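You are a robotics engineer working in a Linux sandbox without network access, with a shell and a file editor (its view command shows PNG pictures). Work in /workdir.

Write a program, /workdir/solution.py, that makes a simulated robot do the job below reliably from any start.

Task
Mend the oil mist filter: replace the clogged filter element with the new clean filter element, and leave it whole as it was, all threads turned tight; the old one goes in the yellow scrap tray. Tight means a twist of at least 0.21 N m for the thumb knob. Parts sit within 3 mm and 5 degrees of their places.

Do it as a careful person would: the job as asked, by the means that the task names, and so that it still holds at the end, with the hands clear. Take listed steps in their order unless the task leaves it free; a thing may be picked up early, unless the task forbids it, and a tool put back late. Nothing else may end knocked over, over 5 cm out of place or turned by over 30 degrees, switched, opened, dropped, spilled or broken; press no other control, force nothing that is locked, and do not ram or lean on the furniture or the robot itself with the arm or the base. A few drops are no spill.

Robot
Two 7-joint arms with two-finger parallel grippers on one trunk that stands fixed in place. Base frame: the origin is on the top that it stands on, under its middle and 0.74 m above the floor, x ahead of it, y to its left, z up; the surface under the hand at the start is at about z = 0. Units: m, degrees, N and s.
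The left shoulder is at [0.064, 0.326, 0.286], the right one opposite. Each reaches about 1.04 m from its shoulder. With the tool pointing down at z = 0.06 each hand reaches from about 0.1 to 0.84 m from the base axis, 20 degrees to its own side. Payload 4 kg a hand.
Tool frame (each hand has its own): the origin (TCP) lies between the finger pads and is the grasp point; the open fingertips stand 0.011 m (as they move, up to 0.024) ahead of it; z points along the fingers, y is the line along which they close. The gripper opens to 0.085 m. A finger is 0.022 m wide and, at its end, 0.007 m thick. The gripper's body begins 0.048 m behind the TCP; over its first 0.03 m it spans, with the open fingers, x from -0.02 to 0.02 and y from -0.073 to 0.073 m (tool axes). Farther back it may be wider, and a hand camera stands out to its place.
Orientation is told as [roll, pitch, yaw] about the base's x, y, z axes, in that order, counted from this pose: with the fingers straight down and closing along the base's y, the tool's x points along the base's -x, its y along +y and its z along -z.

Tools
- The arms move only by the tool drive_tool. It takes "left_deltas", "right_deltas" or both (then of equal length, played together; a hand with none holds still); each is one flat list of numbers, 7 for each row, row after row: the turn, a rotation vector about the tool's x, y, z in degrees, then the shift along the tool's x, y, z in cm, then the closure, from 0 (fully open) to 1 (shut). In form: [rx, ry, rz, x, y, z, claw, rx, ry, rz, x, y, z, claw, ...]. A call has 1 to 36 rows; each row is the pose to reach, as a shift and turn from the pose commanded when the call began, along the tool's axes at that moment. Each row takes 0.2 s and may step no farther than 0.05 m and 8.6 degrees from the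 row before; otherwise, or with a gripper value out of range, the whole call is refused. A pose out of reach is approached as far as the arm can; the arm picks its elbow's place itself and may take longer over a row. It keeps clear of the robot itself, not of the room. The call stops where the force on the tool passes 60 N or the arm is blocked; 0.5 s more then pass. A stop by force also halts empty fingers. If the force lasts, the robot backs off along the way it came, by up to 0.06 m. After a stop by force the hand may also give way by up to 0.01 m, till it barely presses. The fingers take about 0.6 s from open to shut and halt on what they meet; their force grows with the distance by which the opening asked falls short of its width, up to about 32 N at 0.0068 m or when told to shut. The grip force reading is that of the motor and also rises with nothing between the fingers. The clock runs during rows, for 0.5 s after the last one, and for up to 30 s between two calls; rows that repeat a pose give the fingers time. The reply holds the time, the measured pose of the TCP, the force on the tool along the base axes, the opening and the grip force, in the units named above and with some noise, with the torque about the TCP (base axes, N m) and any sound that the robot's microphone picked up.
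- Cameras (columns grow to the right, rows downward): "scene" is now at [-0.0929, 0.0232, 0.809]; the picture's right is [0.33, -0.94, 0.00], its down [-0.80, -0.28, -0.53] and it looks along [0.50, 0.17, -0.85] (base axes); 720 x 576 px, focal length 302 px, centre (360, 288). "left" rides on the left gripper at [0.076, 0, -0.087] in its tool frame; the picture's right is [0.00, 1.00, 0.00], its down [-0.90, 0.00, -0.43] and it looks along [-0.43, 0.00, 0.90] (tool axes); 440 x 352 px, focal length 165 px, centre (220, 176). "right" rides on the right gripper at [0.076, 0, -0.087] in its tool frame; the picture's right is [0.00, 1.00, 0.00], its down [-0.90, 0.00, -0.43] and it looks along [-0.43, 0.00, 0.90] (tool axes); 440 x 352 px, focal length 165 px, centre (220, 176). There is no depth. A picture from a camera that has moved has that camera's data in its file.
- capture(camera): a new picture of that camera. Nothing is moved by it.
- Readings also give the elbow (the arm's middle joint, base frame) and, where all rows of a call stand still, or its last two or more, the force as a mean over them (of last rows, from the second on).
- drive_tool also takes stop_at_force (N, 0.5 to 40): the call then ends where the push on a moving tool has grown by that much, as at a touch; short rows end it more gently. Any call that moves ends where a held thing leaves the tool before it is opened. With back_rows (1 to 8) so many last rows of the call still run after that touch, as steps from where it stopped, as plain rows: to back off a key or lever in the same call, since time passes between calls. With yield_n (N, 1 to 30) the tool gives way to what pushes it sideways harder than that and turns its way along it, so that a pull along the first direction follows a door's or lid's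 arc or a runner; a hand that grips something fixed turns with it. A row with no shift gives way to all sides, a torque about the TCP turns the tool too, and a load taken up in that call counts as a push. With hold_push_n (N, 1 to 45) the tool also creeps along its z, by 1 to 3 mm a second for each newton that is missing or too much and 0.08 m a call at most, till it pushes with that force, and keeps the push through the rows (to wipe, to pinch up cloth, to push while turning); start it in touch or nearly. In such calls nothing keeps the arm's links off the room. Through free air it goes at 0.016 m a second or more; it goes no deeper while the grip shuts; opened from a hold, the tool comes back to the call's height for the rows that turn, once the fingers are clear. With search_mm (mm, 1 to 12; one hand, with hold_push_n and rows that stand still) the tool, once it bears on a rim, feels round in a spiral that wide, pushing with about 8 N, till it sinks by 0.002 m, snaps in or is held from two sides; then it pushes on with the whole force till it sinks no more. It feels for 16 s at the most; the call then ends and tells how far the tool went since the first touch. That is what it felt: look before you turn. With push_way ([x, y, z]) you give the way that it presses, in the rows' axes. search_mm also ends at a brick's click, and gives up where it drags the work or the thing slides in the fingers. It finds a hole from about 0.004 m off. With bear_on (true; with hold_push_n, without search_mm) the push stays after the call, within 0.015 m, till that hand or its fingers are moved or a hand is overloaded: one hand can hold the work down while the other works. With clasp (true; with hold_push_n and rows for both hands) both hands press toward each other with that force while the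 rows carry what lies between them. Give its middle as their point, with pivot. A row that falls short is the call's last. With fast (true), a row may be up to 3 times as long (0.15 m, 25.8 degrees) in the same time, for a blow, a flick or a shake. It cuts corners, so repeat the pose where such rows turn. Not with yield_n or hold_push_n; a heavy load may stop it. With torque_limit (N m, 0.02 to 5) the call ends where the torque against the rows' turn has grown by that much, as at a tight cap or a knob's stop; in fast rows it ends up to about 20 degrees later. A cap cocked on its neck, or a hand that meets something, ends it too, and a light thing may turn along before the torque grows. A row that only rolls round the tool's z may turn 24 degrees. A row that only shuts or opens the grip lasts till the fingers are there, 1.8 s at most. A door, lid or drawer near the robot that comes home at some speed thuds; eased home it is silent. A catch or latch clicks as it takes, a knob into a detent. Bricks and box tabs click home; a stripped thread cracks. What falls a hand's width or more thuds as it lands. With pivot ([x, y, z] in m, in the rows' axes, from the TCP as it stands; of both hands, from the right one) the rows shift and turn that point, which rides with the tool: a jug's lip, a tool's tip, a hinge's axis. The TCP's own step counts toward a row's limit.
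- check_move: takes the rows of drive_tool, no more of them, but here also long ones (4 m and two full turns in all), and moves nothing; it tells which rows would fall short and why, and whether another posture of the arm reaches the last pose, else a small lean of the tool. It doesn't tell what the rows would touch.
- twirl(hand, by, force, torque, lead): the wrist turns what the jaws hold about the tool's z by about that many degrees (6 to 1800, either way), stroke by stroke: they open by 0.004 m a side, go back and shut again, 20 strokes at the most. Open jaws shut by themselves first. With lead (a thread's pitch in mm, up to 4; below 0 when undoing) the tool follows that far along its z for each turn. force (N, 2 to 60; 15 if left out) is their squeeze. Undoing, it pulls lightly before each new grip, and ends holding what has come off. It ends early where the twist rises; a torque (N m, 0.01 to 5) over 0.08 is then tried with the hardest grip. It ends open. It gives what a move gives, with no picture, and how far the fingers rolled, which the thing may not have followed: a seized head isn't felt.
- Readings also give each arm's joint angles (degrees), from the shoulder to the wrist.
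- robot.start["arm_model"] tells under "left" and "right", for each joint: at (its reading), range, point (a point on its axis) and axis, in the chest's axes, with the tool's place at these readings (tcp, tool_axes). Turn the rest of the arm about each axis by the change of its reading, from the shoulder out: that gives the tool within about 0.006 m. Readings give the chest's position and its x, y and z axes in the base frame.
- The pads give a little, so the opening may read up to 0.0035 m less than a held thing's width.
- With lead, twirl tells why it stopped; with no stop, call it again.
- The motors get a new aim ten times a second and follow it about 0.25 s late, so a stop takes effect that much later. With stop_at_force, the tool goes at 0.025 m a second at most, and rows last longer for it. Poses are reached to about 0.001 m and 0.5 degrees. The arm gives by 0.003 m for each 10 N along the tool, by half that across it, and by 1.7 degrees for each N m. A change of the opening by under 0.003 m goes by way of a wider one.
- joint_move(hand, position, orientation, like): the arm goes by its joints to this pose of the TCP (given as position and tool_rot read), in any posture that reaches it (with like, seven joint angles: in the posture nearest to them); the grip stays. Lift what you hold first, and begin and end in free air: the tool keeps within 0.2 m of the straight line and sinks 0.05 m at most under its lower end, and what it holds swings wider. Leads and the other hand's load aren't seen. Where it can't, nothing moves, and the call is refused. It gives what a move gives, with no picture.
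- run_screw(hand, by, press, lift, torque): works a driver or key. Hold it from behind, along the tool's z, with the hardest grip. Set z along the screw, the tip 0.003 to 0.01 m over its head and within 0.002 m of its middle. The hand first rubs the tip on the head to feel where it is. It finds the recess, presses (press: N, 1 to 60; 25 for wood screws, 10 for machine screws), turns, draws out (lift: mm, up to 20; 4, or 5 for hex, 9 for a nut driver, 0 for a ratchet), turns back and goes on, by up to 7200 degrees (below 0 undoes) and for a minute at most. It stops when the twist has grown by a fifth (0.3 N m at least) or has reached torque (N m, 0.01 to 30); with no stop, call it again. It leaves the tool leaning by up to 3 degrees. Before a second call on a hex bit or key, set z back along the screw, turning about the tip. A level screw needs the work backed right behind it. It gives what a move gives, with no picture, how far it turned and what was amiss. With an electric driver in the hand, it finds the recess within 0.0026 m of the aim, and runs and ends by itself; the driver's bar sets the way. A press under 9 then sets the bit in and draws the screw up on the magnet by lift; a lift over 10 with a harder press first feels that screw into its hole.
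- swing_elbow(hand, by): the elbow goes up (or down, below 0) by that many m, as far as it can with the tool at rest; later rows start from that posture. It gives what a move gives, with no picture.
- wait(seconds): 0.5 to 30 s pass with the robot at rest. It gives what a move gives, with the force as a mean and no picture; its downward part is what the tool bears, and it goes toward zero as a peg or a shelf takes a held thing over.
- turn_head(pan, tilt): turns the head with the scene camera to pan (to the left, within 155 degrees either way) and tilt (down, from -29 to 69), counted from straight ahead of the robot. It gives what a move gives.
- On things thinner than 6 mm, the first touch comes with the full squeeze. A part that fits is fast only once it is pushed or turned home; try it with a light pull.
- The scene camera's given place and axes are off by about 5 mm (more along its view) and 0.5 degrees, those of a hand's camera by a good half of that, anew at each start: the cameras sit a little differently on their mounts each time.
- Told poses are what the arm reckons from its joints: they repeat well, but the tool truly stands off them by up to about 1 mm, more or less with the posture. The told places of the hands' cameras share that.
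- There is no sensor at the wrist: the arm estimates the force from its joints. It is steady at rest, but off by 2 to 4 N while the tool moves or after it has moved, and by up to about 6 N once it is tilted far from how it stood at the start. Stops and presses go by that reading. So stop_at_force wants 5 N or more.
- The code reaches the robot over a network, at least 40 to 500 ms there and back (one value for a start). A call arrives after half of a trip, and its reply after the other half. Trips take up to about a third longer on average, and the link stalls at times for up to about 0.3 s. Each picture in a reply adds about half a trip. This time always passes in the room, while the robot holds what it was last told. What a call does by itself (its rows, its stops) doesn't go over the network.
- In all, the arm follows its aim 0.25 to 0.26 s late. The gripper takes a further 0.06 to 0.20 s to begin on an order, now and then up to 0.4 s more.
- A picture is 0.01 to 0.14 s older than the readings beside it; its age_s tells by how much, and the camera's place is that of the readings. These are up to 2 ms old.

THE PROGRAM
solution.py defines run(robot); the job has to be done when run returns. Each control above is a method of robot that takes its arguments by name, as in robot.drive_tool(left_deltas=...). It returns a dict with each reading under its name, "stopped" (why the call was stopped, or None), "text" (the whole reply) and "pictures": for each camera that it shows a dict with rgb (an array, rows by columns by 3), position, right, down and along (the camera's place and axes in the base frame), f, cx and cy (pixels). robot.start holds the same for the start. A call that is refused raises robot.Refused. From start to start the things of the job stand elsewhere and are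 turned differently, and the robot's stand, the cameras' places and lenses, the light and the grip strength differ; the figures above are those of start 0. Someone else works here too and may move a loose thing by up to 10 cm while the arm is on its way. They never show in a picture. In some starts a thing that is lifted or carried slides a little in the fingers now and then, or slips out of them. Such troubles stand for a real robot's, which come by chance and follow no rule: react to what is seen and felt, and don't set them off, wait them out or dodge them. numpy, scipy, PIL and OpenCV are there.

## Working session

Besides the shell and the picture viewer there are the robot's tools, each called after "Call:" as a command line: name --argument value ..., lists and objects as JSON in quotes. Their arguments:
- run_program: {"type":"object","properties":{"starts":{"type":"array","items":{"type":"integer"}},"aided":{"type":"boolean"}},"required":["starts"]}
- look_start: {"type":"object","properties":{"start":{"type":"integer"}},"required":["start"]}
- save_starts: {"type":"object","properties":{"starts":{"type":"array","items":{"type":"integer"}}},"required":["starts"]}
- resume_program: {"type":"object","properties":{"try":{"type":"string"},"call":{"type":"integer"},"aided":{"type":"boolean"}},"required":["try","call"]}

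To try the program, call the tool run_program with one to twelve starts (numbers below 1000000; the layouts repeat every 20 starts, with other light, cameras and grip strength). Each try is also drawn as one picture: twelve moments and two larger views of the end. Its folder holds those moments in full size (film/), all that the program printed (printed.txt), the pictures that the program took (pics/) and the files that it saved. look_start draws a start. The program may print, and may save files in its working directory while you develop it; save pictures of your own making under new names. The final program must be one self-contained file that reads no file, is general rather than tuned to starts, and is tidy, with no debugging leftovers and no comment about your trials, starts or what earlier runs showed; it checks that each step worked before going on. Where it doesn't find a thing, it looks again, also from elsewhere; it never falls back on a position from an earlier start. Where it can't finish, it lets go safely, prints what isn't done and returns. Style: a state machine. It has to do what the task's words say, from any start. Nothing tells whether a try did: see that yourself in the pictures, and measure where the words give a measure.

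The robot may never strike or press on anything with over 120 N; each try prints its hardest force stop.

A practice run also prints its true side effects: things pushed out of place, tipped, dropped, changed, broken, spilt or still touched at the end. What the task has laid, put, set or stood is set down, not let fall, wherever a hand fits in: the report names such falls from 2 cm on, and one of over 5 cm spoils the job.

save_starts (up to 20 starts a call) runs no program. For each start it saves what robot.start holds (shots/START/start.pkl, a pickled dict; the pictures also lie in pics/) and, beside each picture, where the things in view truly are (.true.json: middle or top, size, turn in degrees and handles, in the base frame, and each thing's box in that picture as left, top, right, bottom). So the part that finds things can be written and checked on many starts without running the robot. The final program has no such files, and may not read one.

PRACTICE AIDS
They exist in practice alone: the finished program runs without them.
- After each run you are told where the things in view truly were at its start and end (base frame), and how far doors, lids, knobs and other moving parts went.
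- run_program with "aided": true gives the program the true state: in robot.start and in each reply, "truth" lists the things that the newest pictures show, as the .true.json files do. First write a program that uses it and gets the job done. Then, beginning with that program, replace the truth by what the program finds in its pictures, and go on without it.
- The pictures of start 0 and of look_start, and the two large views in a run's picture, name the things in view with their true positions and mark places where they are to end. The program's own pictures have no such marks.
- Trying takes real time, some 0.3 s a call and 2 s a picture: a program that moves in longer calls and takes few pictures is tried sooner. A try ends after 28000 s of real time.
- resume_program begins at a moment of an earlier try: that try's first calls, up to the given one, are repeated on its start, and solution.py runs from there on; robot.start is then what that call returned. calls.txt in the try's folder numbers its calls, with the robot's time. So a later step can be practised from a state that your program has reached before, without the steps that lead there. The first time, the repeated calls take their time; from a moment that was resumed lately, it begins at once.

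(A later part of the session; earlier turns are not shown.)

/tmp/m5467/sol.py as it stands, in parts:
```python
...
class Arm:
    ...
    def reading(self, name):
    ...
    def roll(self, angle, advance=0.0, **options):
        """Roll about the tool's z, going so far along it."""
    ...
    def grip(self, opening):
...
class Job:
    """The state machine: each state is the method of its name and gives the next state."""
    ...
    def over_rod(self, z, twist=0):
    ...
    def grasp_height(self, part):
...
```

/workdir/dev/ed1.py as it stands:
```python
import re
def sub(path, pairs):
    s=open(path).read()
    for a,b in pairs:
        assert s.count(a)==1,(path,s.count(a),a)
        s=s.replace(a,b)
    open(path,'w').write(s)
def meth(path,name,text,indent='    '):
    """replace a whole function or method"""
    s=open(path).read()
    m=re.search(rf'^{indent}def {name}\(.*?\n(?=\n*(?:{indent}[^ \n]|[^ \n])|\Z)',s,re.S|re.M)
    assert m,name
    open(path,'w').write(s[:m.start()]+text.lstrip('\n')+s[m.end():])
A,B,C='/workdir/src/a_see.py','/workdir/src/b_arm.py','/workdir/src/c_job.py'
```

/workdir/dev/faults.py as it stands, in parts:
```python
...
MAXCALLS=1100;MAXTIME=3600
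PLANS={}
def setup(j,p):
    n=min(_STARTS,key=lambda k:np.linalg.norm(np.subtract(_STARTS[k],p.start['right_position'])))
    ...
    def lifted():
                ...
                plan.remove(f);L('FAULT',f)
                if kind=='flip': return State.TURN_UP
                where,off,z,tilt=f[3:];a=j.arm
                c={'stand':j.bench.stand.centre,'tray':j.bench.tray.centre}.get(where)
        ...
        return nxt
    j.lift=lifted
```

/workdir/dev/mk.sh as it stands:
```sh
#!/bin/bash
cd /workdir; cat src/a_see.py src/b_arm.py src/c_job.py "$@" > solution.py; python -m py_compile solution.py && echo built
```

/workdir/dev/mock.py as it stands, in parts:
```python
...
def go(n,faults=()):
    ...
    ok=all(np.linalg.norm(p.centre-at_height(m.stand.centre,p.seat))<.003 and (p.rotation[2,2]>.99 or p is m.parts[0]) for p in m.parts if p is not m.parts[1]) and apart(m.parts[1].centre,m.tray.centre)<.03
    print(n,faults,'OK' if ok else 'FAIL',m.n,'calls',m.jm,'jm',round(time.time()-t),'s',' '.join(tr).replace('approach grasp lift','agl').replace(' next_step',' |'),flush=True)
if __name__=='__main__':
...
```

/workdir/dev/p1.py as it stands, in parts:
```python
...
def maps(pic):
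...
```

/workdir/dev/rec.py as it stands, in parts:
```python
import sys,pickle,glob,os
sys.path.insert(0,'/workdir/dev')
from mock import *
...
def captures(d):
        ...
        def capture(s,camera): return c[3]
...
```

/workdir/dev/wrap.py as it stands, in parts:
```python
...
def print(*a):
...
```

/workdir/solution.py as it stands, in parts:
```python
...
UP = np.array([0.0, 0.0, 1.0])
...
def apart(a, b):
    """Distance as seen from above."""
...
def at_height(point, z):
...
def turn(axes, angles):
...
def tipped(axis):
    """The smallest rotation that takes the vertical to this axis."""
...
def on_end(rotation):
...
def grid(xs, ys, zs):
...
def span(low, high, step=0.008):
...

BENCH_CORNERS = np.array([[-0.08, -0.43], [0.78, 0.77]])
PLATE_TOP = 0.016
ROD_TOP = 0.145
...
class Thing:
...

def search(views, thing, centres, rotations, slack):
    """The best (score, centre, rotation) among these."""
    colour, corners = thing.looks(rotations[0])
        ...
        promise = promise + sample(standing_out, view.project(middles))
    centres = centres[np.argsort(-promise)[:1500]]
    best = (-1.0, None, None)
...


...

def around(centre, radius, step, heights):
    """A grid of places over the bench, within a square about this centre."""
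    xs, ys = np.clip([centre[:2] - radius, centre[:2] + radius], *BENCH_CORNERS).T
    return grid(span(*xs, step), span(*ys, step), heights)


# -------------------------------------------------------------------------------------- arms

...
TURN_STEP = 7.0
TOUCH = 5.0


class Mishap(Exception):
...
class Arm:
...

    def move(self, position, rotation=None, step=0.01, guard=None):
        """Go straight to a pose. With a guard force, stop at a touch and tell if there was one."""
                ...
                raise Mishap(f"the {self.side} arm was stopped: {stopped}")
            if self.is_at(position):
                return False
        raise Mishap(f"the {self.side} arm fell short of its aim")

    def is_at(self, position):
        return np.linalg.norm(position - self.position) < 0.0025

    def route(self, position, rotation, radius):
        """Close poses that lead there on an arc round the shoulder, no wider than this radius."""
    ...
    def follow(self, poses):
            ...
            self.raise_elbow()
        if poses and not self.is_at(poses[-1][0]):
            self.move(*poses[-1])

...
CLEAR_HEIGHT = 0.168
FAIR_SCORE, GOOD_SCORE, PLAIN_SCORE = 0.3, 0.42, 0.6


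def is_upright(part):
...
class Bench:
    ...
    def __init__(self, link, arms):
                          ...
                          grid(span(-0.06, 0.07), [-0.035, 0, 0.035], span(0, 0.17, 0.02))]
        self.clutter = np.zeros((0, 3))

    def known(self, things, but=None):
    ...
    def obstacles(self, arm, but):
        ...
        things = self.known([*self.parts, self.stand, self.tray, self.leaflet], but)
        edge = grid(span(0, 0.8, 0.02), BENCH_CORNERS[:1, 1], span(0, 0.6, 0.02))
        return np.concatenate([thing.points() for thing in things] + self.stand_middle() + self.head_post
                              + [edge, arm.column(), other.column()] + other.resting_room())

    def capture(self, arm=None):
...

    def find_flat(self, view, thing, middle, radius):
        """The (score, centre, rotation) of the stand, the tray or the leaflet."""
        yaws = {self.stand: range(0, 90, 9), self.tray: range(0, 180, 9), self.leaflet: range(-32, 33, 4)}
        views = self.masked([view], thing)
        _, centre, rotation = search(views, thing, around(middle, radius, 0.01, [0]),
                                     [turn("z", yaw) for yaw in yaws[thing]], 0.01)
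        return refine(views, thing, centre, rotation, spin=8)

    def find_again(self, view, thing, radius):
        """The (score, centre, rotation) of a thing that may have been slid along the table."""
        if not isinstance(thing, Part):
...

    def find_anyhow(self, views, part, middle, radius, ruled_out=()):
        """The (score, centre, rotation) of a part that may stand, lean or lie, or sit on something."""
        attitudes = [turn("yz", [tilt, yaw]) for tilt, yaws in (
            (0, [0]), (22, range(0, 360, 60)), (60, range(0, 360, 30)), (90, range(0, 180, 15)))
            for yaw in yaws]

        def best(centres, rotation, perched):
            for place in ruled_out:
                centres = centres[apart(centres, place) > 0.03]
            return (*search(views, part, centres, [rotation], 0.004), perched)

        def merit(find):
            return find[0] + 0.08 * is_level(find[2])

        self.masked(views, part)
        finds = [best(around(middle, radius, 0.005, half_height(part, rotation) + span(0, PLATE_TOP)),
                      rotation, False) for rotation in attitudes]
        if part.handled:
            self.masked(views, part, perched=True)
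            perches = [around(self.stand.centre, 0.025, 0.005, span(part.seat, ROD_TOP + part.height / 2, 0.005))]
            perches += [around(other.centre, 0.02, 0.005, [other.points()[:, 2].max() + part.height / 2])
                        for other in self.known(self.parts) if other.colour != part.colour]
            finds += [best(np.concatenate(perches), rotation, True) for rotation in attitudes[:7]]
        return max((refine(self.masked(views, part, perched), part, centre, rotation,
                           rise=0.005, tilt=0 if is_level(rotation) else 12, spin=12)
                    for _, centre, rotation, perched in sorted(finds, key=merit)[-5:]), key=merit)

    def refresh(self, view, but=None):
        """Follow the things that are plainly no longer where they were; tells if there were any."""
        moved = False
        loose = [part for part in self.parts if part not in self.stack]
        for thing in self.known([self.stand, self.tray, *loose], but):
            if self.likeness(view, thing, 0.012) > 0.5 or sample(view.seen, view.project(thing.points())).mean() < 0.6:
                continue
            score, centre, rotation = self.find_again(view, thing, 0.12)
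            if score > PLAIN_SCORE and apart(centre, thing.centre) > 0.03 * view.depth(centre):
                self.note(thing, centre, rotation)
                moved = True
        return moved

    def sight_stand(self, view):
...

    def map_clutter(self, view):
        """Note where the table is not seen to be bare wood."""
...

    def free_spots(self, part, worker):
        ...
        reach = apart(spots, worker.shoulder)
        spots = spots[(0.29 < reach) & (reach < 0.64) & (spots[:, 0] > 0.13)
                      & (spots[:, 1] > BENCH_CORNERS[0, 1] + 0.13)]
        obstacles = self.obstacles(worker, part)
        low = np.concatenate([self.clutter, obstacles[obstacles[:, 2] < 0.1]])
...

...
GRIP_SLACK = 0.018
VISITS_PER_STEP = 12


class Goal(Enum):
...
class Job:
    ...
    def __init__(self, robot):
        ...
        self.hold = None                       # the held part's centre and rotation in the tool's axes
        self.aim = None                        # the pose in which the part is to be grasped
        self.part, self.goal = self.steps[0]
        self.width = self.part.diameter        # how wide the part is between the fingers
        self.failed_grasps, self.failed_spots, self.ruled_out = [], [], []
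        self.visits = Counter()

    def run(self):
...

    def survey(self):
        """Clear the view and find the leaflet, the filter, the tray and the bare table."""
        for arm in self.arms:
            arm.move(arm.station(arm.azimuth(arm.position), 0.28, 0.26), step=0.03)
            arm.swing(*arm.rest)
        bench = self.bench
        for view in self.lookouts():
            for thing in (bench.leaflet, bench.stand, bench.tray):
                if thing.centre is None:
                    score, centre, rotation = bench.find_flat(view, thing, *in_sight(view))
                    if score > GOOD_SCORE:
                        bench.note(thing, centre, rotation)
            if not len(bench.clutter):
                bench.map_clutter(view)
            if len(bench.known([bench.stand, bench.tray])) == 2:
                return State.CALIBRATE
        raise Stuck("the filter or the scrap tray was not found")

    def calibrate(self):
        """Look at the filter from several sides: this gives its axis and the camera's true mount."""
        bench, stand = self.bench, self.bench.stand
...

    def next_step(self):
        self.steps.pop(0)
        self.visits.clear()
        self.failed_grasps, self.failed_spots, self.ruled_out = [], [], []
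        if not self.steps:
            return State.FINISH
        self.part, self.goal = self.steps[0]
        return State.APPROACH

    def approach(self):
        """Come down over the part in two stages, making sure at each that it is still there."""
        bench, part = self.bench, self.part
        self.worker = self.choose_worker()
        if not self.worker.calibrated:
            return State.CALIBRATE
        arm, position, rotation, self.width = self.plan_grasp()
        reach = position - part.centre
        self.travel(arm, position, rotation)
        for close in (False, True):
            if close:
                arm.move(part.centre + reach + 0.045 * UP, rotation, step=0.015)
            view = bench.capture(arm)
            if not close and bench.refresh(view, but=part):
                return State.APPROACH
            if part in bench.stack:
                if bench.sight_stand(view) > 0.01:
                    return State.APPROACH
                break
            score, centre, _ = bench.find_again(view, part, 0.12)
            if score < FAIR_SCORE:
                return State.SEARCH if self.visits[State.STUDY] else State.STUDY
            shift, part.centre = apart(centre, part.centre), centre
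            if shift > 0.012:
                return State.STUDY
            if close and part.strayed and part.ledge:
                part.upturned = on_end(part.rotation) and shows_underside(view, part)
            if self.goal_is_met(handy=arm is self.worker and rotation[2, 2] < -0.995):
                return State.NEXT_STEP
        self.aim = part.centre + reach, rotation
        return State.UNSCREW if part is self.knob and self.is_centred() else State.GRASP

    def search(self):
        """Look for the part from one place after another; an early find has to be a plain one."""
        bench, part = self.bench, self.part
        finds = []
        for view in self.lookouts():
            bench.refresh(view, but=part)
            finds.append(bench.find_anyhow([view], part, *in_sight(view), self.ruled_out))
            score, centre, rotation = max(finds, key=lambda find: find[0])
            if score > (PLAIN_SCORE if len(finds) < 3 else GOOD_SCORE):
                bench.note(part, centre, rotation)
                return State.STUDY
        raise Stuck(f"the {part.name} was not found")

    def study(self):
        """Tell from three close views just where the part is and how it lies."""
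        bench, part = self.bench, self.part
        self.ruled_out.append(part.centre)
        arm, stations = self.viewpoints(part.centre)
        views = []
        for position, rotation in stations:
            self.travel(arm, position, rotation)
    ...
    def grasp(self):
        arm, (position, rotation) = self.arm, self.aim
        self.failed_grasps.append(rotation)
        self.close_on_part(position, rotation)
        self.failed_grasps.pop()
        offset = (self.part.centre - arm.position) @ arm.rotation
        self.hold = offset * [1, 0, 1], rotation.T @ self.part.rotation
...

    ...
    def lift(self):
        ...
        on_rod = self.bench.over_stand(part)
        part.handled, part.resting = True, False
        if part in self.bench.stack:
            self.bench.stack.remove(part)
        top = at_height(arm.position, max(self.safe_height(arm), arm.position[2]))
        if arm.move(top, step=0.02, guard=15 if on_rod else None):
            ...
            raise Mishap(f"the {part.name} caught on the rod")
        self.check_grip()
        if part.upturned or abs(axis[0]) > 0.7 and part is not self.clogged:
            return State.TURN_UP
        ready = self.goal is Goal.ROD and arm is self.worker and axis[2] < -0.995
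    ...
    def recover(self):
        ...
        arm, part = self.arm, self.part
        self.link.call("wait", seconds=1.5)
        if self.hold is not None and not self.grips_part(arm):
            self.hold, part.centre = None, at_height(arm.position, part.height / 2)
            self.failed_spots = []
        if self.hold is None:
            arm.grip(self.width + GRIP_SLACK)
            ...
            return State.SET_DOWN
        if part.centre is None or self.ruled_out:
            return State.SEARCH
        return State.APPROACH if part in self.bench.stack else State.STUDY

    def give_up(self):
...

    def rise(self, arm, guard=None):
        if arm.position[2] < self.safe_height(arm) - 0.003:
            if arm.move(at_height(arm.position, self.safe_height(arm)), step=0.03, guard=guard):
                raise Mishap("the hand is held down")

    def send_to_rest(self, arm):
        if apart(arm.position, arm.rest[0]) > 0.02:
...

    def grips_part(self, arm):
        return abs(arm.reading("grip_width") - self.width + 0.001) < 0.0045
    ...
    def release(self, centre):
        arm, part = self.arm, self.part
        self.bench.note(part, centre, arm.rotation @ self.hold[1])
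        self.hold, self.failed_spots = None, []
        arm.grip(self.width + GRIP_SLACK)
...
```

```bash
cd /workdir; mkdir -p old/src012; cp src/*.py old/src012/; cat > /tmp/e.py <<'E'
import sys;sys.path.insert(0,'/workdir/dev')
from ed1 import *
sub(A,[("BENCH_CORNERS = np.array([[-0.08, -0.43], [0.78, 0.77]])\n",""),
('''def search(views, thing, centres, rotations, slack):
    """The best (score, centre, rotation) among these."""''','''def search(views, thing, centres, rotations, slack, shortlist=1500):
    """The best (score, centre, rotation), trying the centres where the colour stands out most."""'''),
("np.argsort(-promise)[:1500]","np.argsort(-promise)[:shortlist]"),
('''

def around(centre, radius, step, heights):
    """A grid of places over the bench, within a square about this centre."""
    xs, ys = np.clip([centre[:2] - radius, centre[:2] + radius], *BENCH_CORNERS).T
    return grid(span(*xs, step), span(*ys, step), heights)
''','')])
s=open(C).read()
s=s.replace(" around("," self.around(").replace("(around(","(self.around(").replace("[around(","[self.around(")
open(C,'w').write(s)
sub(C,[('''        self.clutter = np.zeros((0, 3))
''','''        self.corners = np.array([[-0.3, -0.7], [0.9, 1.1]])  # near right and far left
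        self.clutter = None

    def around(self, centre, radius, step, heights):
        """A grid of places over the table, within a square about this centre."""
        xs, ys = np.clip([centre[:2] - radius, centre[:2] + radius], *self.corners).T
        return grid(span(*xs, step), span(*ys, step), heights)
'''),
('''        edge = grid(span(0, 0.8, 0.02), BENCH_CORNERS[:1, 1], span(0, 0.6, 0.02))
        return np.concatenate([thing.points() for thing in things] + self.stand_middle() + self.head_post
                              + [edge, arm.column(), other.column()] + other.resting_room())
''','''        xs, ys, zs = (span(*ends, 0.02) for ends in (*self.corners.T, (0, 0.6)))
        walls = [grid(xs, ys[:1], zs), grid(xs[-1:], ys, zs)]
        robot = self.head_post + [arm.column(), other.column()] + other.resting_room()
        return np.concatenate([thing.points() for thing in things] + self.stand_middle() + walls + robot)
''')])
meth(C,'find_flat','''
    def find_flat(self, view, thing, middle, radius):
        """The (score, centre, rotation) of the stand, the tray or the leaflet."""
        yaws = {self.stand: range(0, 90, 9), self.tray: range(0, 180, 9), self.leaflet: range(-32, 33, 4)}
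        views = self.masked([view], thing)
        rough, centre, rotation = search(views, thing, self.around(middle, radius, 0.01, [0]),
                                         [turn("z", yaw) for yaw in yaws[thing]], 0.01, shortlist=None)
        fine, centre, rotation = refine(views, thing, centre, rotation, spin=8)
        return rough if thing is self.leaflet else fine, centre, rotation
''')
meth(C,'find_anyhow','''
    def find_anyhow(self, views, part, middle, radius, ruled_out=()):
        """The (score, centre, rotation) of a part that may stand, lean or lie, or sit on something."""
        attitudes = [turn("yz", [tilt, yaw]) for tilt, yaws in (
            (0, [0]), (22, range(0, 360, 60)), (60, range(0, 360, 30)), (90, range(0, 180, 15)))
            for yaw in yaws]

        def rough(centres, rotation, perched):
            for place in ruled_out:
                centres = centres[apart(centres, place) > 0.03]
            if not len(centres):
                return []
            score, centre, _ = search(views, part, centres, [rotation], 0.004)
            return [(score - PERCH_DOUBT * perched, centre, rotation, perched)]

        def fine(centre, rotation, perched):
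            score, *pose = refine(self.masked(views, part, perched), part, centre, rotation,
                                  rise=0.005, tilt=0 if is_level(rotation) else 12, spin=12)
            return score - PERCH_DOUBT * perched, *pose

        def merit(find):
            return find[0] + 0.08 * is_level(find[2])

        finds = []
        self.masked(views, part)
        for attitude in attitudes:
            heights = half_height(part, attitude) + span(0, PLATE_TOP)
            finds += rough(self.around(middle, radius, 0.005, heights), attitude, False)
        if part.handled:
            self.masked(views, part, perched=True)
            for attitude in attitudes[:7]:
                finds += rough(self.perches(part), attitude, True)
        return max((fine(*find[1:]) for find in sorted(finds, key=merit)[-5:]), key=merit)

    def perches(self, part):
        """Places for a part's middle on the filter and on the other parts."""
        heights = span(part.seat, ROD_TOP + part.height / 2, 0.005)
        return np.concatenate([self.around(self.stand.centre, 0.025, 0.005, heights)] + [
            self.around(other.centre, 0.02, 0.005, [other.points()[:, 2].max() + part.height / 2])
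            for other in self.known(self.parts) if other.colour != part.colour])
''')
meth(C,'map_clutter','''
    def map_table(self, view):
        """Find the table's corners, and note where it is not seen to be bare wood."""
        relief = cv2.morphologyEx(view.log[..., 1], cv2.MORPH_GRADIENT, np.ones((3, 3), np.uint8))
        coloured = sum(view.maps[colour] for colour in ("grey", "blue", "red", "yellow"))
        xs, ys = (span(*ends, 0.003) for ends in self.corners.T)
        places = grid(xs, ys, [0]).reshape(len(xs), len(ys), 3)
        bare = sample(np.float32((coloured < 0.5) & (relief < 0.22)), view.project(places)) > 0.5
        broad = cv2.morphologyEx(np.uint8(bare), cv2.MORPH_OPEN, np.ones((31, 31), np.uint8)) > 0
        if broad.any():
            self.corners = np.percentile(places[broad, :2], [0.5, 99.5], axis=0)
        on_table = np.all(places[..., :2] == np.clip(places[..., :2], *self.corners), axis=2)
        self.clutter = places[on_table & ~bare]
''')
sub(C,[('''        spots = spots[(0.29 < reach) & (reach < 0.64) & (spots[:, 0] > 0.13)
                      & (spots[:, 1] > BENCH_CORNERS[0, 1] + 0.13)]
''','''        inside = (self.arms[0].shoulder[1] < spots[:, 1]) & (spots[:, 1] < self.corners[1, 1] - 0.1)
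        spots = spots[(0.29 < reach) & (reach < 0.64) & (spots[:, 0] > 0.13) & inside]
'''),
("FAIR_SCORE, GOOD_SCORE, PLAIN_SCORE = 0.3, 0.42, 0.6\n","FAIR_SCORE, GOOD_SCORE, PLAIN_SCORE = 0.3, 0.42, 0.6\nPERCH_DOUBT = 0.15  # a part seen on top of another may be no more than that one's outline\n")])
meth(C,'survey','''
    def survey(self):
        """Clear the view and find the table, the leaflet, the filter and the tray."""
        for arm in self.arms:
            arm.move(arm.station(arm.azimuth(arm.position), 0.28, 0.26), step=0.03)
            arm.swing(*arm.rest)
        bench = self.bench
        for count, view in enumerate(self.lookouts(), 1):
            if bench.clutter is None:
                bench.map_table(view)
            for thing in (bench.leaflet, bench.stand, bench.tray):
                if thing.centre is None:
                    score, centre, rotation = bench.find_flat(view, thing, *in_sight(view))
                    if score > GOOD_SCORE:
                        bench.note(thing, centre, rotation)
            wanted = [bench.stand, bench.tray] + [bench.leaflet] * (count < FIRST_LOOKS)
            if bench.known(wanted) == wanted:
                return State.CALIBRATE
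        raise Stuck("the filter or the scrap tray was not found")
''')
meth(C,'next_step','''
    def next_step(self):
        self.steps.pop(0)
        if not self.steps:
            return State.FINISH
        self.begin_step()
        return State.APPROACH
''')
meth(C,'approach','''
    def approach(self):
        """Come down over the part in two stages, making sure at each that it is still there."""
        bench, part = self.bench, self.part
        self.worker = self.choose_worker()
        if not self.worker.calibrated:
            return State.CALIBRATE
        arm, position, rotation, self.width = self.plan_grasp()
        self.aim = position, rotation
        reach = position - part.centre
        self.travel(arm, position, rotation)
        for close in (False, True):
            if close and arm.move(part.centre + reach + 0.045 * UP, rotation, step=0.015,
                                  guard=10 if part.strayed else None):
                raise Mishap(f"the hand met something over the {part.name}")
            view = bench.capture(arm)
            if not close and bench.refresh(view, but=part):
                return State.APPROACH
            if part in bench.stack:
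                if bench.sight_stand(view) > 0.01:
                    return State.APPROACH
                break
            if is_level(part.rotation) and not is_perched(part):
                score, centre, _ = bench.find_again(view, part, 0.12)
                if score < FAIR_SCORE and self.visits[State.STUDY] < 2:
                    return State.STUDY
                if score > FAIR_SCORE:
                    shift, part.centre = apart(centre, part.centre), centre
                    if shift > 0.012:
                        return State.STUDY
            if close and part.strayed and part.ledge:
                part.upturned = on_end(part.rotation) and shows_underside(view, part)
            if self.goal_is_met(handy=arm is self.worker and rotation[2, 2] < -0.995):
                return State.NEXT_STEP
        self.aim = part.centre + reach, rotation
        return State.UNSCREW if part is self.knob and self.is_centred() else State.GRASP
''')
meth(C,'search','''
    def search(self):
        """Look for the part from one place after another; an early find has to be a plain one."""
        bench, part = self.bench, self.part
        finds = []
        for view in self.lookouts():
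            bench.refresh(view, but=part)
            finds.append(bench.find_anyhow([view], part, *in_sight(view), self.ruled_out))
            score, centre, rotation = max(finds, key=lambda find: find[0])
            if score > (PLAIN_SCORE if len(finds) < FIRST_LOOKS else self.least_score):
                bench.note(part, centre, rotation)
                return State.STUDY
        if self.least_score == FAIR_SCORE:
            raise Stuck(f"the {part.name} was not found")
        self.least_score = FAIR_SCORE
        if not self.ruled_out:
            return State.SEARCH
        part.centre, self.ruled_out = self.ruled_out[0], []
        return State.STUDY
''')
sub(C,[('''        if score < FAIR_SCORE:
            return State.SEARCH
        self.ruled_out, part.strayed''','''        if score < self.least_score:
            return State.SEARCH
        self.ruled_out, part.strayed'''),
("VISITS_PER_STEP = 12\n","VISITS_PER_STEP = 12\nFIRST_LOOKS = 3  # views that are to be had with both arms at rest\n"),
('''        self.aim = None                        # the pose in which the part is to be grasped
        self.part, self.goal = self.steps[0]
        self.width = self.part.diameter        # how wide the part is between the fingers
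        self.failed_grasps, self.failed_spots, self.ruled_out = [], [], []
        self.visits = Counter()
''','''        self.begin_step()

    def begin_step(self):
        self.part, self.goal = self.steps[0]
        self.aim = None                        # the pose in which the part is to be grasped
        self.width = self.part.diameter        # how wide the part is between the fingers
        self.least_score = GOOD_SCORE          # what a find of the part has to reach
        self.failed_grasps, self.failed_spots, self.ruled_out = [], [], []
        self.visits = Counter()
'''),
('''        self.failed_grasps.append(rotation)
        self.close_on_part(position, rotation)
        self.failed_grasps.pop()
''','''        self.close_on_part(position, rotation)
'''),
('''        self.check_grip()
        if part.upturned or''','''        self.check_grip()
        self.aim = None
        if part.upturned or'''),
('''        self.bench.note(part, centre, arm.rotation @ self.hold[1])
''','''        axis = arm.rotation @ self.hold[1][:, 2]
        self.bench.note(part, centre, tipped(UP if on_end(self.hold[1]) else at_height(axis, 0)))
'''),
('''        if part.centre is None or self.ruled_out:
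            return State.SEARCH
        return State.APPROACH if part in self.bench.stack else State.STUDY
''','''        if part.centre is None or len(self.ruled_out) > 1:
            return State.SEARCH
        if part in self.bench.stack and len(self.failed_grasps) > 1:
            self.unstack()
        return State.APPROACH if part in self.bench.stack else State.STUDY
'''),
('''        self.link.call("wait", seconds=1.5)
''','''        self.link.call("wait", seconds=1.5)
        if self.aim is not None:
            self.failed_grasps.append(self.aim[1])
            self.aim = None
'''),
('''        part.handled, part.resting = True, False
        if part in self.bench.stack:
            self.bench.stack.remove(part)
''','''        self.unstack()
'''),
('''    def grips_part(self, arm):''','''    def unstack(self):
        self.part.handled, self.part.resting = True, False
        if self.part in self.bench.stack:
            self.bench.stack.remove(self.part)

    def grips_part(self, arm):'''),
])
meth(C,'rise','''
    def rise(self, arm, guard=None):
        if arm.position[2] < self.safe_height(arm) - 0.003:
            if arm.move(at_height(arm.position, self.safe_height(arm)), step=0.03, guard=guard, within=0.02):
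                raise Mishap("the hand is held down")
''')
sub(B,[("    def move(self, position, rotation=None, step=0.01, guard=None):","    def move(self, position, rotation=None, step=0.01, guard=None, within=ARRIVED):"),
("            if self.is_at(position):\n","            if np.linalg.norm(position - self.position) < within:\n"),
('''    def is_at(self, position):
        return np.linalg.norm(position - self.position) < 0.0025

''',''),
("        if poses and not self.is_at(poses[-1][0]):","        if poses and np.linalg.norm(poses[-1][0] - self.position) > ARRIVED:"),
("TOUCH = 5.0\n","TOUCH = 5.0\nARRIVED = 0.0025\n")])
E
python /tmp/e.py && dev/mk.sh && cat dev/mock.py | head -30; grep -n "is_at\|BENCH_C\|map_clutter" solution.py dev/mock.py dev/rec.py
```

```text
built
"""Crude kinematic stand-in, only to shake out logic errors."""
import sys,pickle,glob,json,time,importlib.util,traceback
import numpy as np,cv2
src=''.join(open(f'/workdir/src/{n}.py').read() for n in('a_see','b_arm','c_job'));import os;os.makedirs(f'/tmp/m{os.getpid()}');open(f'/tmp/m{os.getpid()}/sol.py','w').write(src)
sys.path.insert(0,f'/tmp/m{os.getpid()}');import sol;from sol import *
def fk(m,q):
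    T=np.eye(4)
    for a0,a,p,ax in zip(m['at'],q,m['point'],m['axis']):
        R=from_rotvec(unit(np.array(ax))*(a-a0));M=np.eye(4);M[:3,:3]=R;M[:3,3]=p-R@p;T=T@M
    return T[:3,:3]@m['tcp']+T[:3,3]+[0,0,.286],T[:3,:3]@np.array(m['tool_axes']).T
COL={'pale':(215,210,205),'brown':(75,50,28),'red':(185,75,50),'blue':(70,110,160),'dark':(62,60,60),'grey':(104,102,102),'yellow':(180,142,45)}
class Mock:
    class Refused(Exception): pass
    def __init__(s,n,faults=()):
        s.start=pickle.load(open(f'/workdir/shots/{n}/start.pkl','rb'));T={};s.n=0;s.faults=list(faults);s.jm=0
        for f in glob.glob(f'/workdir/shots/{n}/pics/*.true.json'):
            t=json.load(open(f));T.update({x['name']:x for x in (t.get('things',t) if isinstance(t,dict) else t)})
        s.parts=make_parts();s.stand,s.tray,s.leaf=make_furniture()
        for th,k,o in((s.stand,'filter stand',0),(s.tray,'yellow scrap tray',0),(s.leaf,'filter leaflet',90)):
            th.centre=at_height(T[k]['centre'],0);th.rotation=turn('z',T[k]['yaw']+o)
        for p in s.parts[1:]: p.centre=at_height(s.stand.centre,p.seat)
        e=T['clean filter element'];s.parts[0].centre=np.array(e['centre']);s.parts[0].rotation=turn('yz',[e['tilt'],e['yaw']])
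        b=T['spares board'];s.board=grid([-.055,.055],[-.055,.055],[0,.015])@turn('z',b['yaw']).T+at_height(b['centre'],0)
        s.A={k:dict(p=np.array(s.start[k+'_position']),R=np.diag([-1.,1,-1]),w=.085,held=None) for k in('left','right')}
        s.scene=pickle.load(open('/workdir/runs/008_start2/s0.pkl','rb'));s.threaded=True
        s.arms={k:Arm(Link(s),k,0) for k in s.A}
    def reply(s,stopped=None,**k):
        s.n+=1;assert s.n<2500
        r=dict(stopped=stopped,text='',time=s.n,**k)
        for side,a in s.A.items():
```

```bash
cd /workdir; cat > dev/t20.py <<'E'
from rec import *
seen=set()
for d in sorted(glob.glob('runs/01[012]_*')):
    n=d.split('start')[1]
    if n in seen: continue
    seen.add(n)
    cs=list(captures(d))[:30];c=next(c for c in cs if c[1]=='scene');T={}
    for x in cs[::-1]: T.update(x[4])
    class R:
        start=c[3];Refused=KeyError
        def capture(s,camera): return c[3]
    t0=time.time();j=Job(R());b=j.bench;v=b.capture();b.map_table(v);o=[]
    for th,k in ((b.leaflet,'filter leaflet'),(b.stand,'filter stand'),(b.tray,'yellow scrap tray')):
        s,ce,ro=b.find_flat(v,th,*in_sight(v));b.note(th,ce,ro)
        o.append(f"{s:.2f} {1000*apart(ce,np.array(T[k]['centre'])) if k in T else -1:.0f} |")
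    print(n,(b.corners*1000).round().ravel(),np.ptp(b.corners,axis=0)*1000,len(b.clutter),*o,round(time.time()-t0,1))
E
export OMP_NUM_THREADS=1; (python -W ignore dev/t20.py > /tmp/o0 2>&1 & timeout 500 python -W ignore dev/mock.py 0 1 > /tmp/o1 2>&1; wait); cat /tmp/o0; tail -20 /tmp/o1 | cut -c1-300
```

```text
0 [ -66. -496.  744.  833.] [ 810. 1329.] 36171 0.62 14 | 0.75 9 | 0.90 6 | 5.2
1 [-117. -478.  684.  836.] [ 801. 1314.] 33955 0.58 12 | 0.74 10 | 0.87 11 | 4.8
14 [-159. -403.  636.  884.] [ 795. 1287.] 36287 0.58 18 | 0.73 18 | 0.56 14 | 4.6
15 [ -69. -541.  729.  770.] [ 798. 1311.] 34852 0.62 4 | 0.83 2 | 0.94 4 | 4.6
17 [-108. -439.  690.  866.] [ 798. 1305.] 34808 0.61 12 | 0.84 10 | 0.88 11 | 4.7
19 [-120. -538.  684.  785.] [ 804. 1323.] 35860 0.63 9 | 0.76 9 | 0.94 7 | 4.9
2 [ -66. -553.  738.  773.] [ 804. 1326.] 36376 0.64 10 | 0.76 9 | 0.74 4 | 4.8
3 [-174. -478.  627.  842.] [ 801. 1320.] 34376 0.61 11 | 0.84 11 | 0.85 11 | 4.7
4 [ -66. -448.  738.  863.] [ 804. 1311.] 35362 0.63 10 | 0.83 8 | 0.90 8 | 4.4
5 [-114. -550.  678.  761.] [ 792. 1311.] 34441 0.61 7 | 0.74 7 | 0.93 8 | 4.6
6 [ -69. -385.  717.  905.] [ 786. 1290.] 35396 0.54 12 | 0.72 7 | 0.75 8 | 4.4
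9 [-168. -544.  621.  764.] [ 789. 1308.] 32103 0.64 2 | 0.77 2 | 0.76 7 | 4.5
10 [ -72. -493.  726.  821.] [ 798. 1314.] 34853 0.62 1 | 0.81 3 | 0.73 8 | 4.5
11 [ -78. -538.  711.  764.] [ 789. 1302.] 34423 0.62 13 | 0.79 12 | 0.90 12 | 4.4
12 [-111. -538.  696.  785.] [ 807. 1323.] 33774 0.64 16 | 0.72 11 | 0.80 7 | 4.8
13 [ -72. -550.  711.  755.] [ 783. 1305.] 33484 0.58 5 | 0.73 8 | 0.93 4 | 4.5
16 [ -60. -439.  738.  866.] [ 798. 1305.] 34397 0.56 12 | 0.78 8 | 0.91 9 | 4.5
7 [-117. -556.  693.  776.] [ 810. 1332.] 35651 0.63 13 | 0.79 7 | 0.86 14 | 4.6
8 [ -69. -553.  723.  758.] [ 792. 1311.] 34249 0.56 5 | 0.71 4 | 0.93 7 | 4.7
18 [ -72. -478.  729.  839.] [ 801. 1317.] 36295 0.61 15 | 0.73 13 | 0.73 14 | 4.6
The filter is whole and tight, with the clean element in it and the old one in the tray.
0 () OK 345 calls 2 jm 17 s survey calibrate search study agl set_down | approach unscrew lift set_down | agl set_down | agl set_down | agl set_down | agl set_down | agl set_down | agl mount check_seat | agl mount check_seat | agl mount check_seat | agl mount check_seat | agl mount check_seat | agl 
The filter is whole and tight, with the clean element in it and the old one in the tray.
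1 () OK 365 calls 2 jm 17 s survey calibrate search study agl turn_up set_down | approach unscrew lift set_down | agl set_down | agl set_down | agl set_down | agl set_down | agl set_down | agl mount check_seat | agl mount check_seat | agl mount check_seat | agl mount check_seat | agl mount check_sea
```

```bash
cd /workdir; python - <<'E'
import sys;sys.path.insert(0,'dev')
from ed1 import *
sub('dev/faults.py',[("if kind=='flip': return State.TURN_UP","if kind=='flip':\n                    j.part.strayed=True;return State.TURN_UP"),
("    j.lift=lifted\n",'''    j.lift=lifted
    fin=j.finish
    def probe():
        a=j.arm=j.worker;j.part=j.knob;j.width=j.knob.diameter
        j.travel(a,*j.over_rod(0));j.close_on_part(*j.over_rod(j.grasp_height(j.knob)));o=[];y0=a.reading('tool_rot')[2];t0=a.reading('wrist_torque')[2]
        for k in range(4):
            a.roll(1.0);o.append((round(float(y0-a.reading('tool_rot')[2]),1),round(float(a.reading('wrist_torque')[2]-t0),2)))
            if abs(o[-1][1])>.3: break
        a.grip(.05);_bi.print('probe',o)
        return fin()
    if n in PROBE: j.finish=probe
'''),("PLANS={}\n","PLANS={};PROBE=[]\n")])
E
cat > /tmp/plan.py <<'E'
def _fl(*names): return [('flip',n,'TABLE') for n in names]
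def _d(n,g,off,z=.19,t=40,w='stand'): return ('drop',n,g,w,off,z,t)
PROBE=[14,6,1,2,4,7]
PLANS={15:_fl('knob','hood'),
 3:[_d('hood','TABLE',(0,.07)),_d('charcoal','TABLE',(0,-.07)),_d('housing','TABLE',(0,-.07)),_d('seal','TABLE',(0,.06),t=15)],
 9:[_d('knob','ROD',(0,-.04),t=10),_d('hood','ROD',(0,.035),t=10),_d('charcoal','ROD',(0,-.03),t=10),_d('housing','ROD',(0,-.04),.2,t=10)],
 18:[_d('knob','ROD',(0,-.01),t=0),_d('hood','ROD',(0,.01),t=0),_d('charcoal','ROD',(0,-.01),t=0),_d('housing','ROD',(0,-.01),.21,0),_d('seal','ROD',(0,.01),t=0),_d('clean','ROD',(0,.012),.2,0)],
 5:[_d('knob','TABLE',(0,-.02),t=0),_d('hood','TABLE',(0,.02),t=0),_d('charcoal','TABLE',(0,-.02),t=0),_d('housing','TABLE',(0,-.025),.21,0),_d('seal','TABLE',(0,.02),t=0),_d('clogged','TRAY',(0,-.025),.2,0)],
 0:[_d('housing','TABLE',(0,.05),.21,0,'tray'),_d('seal','TABLE',(0,0),.18,0,'tray'),_d('clogged','TRAY',(0,.045),.2,20,'tray')],
}
E
dev/mk.sh dev/wrap.py dev/faults.py /tmp/plan.py
```

```text
built
```

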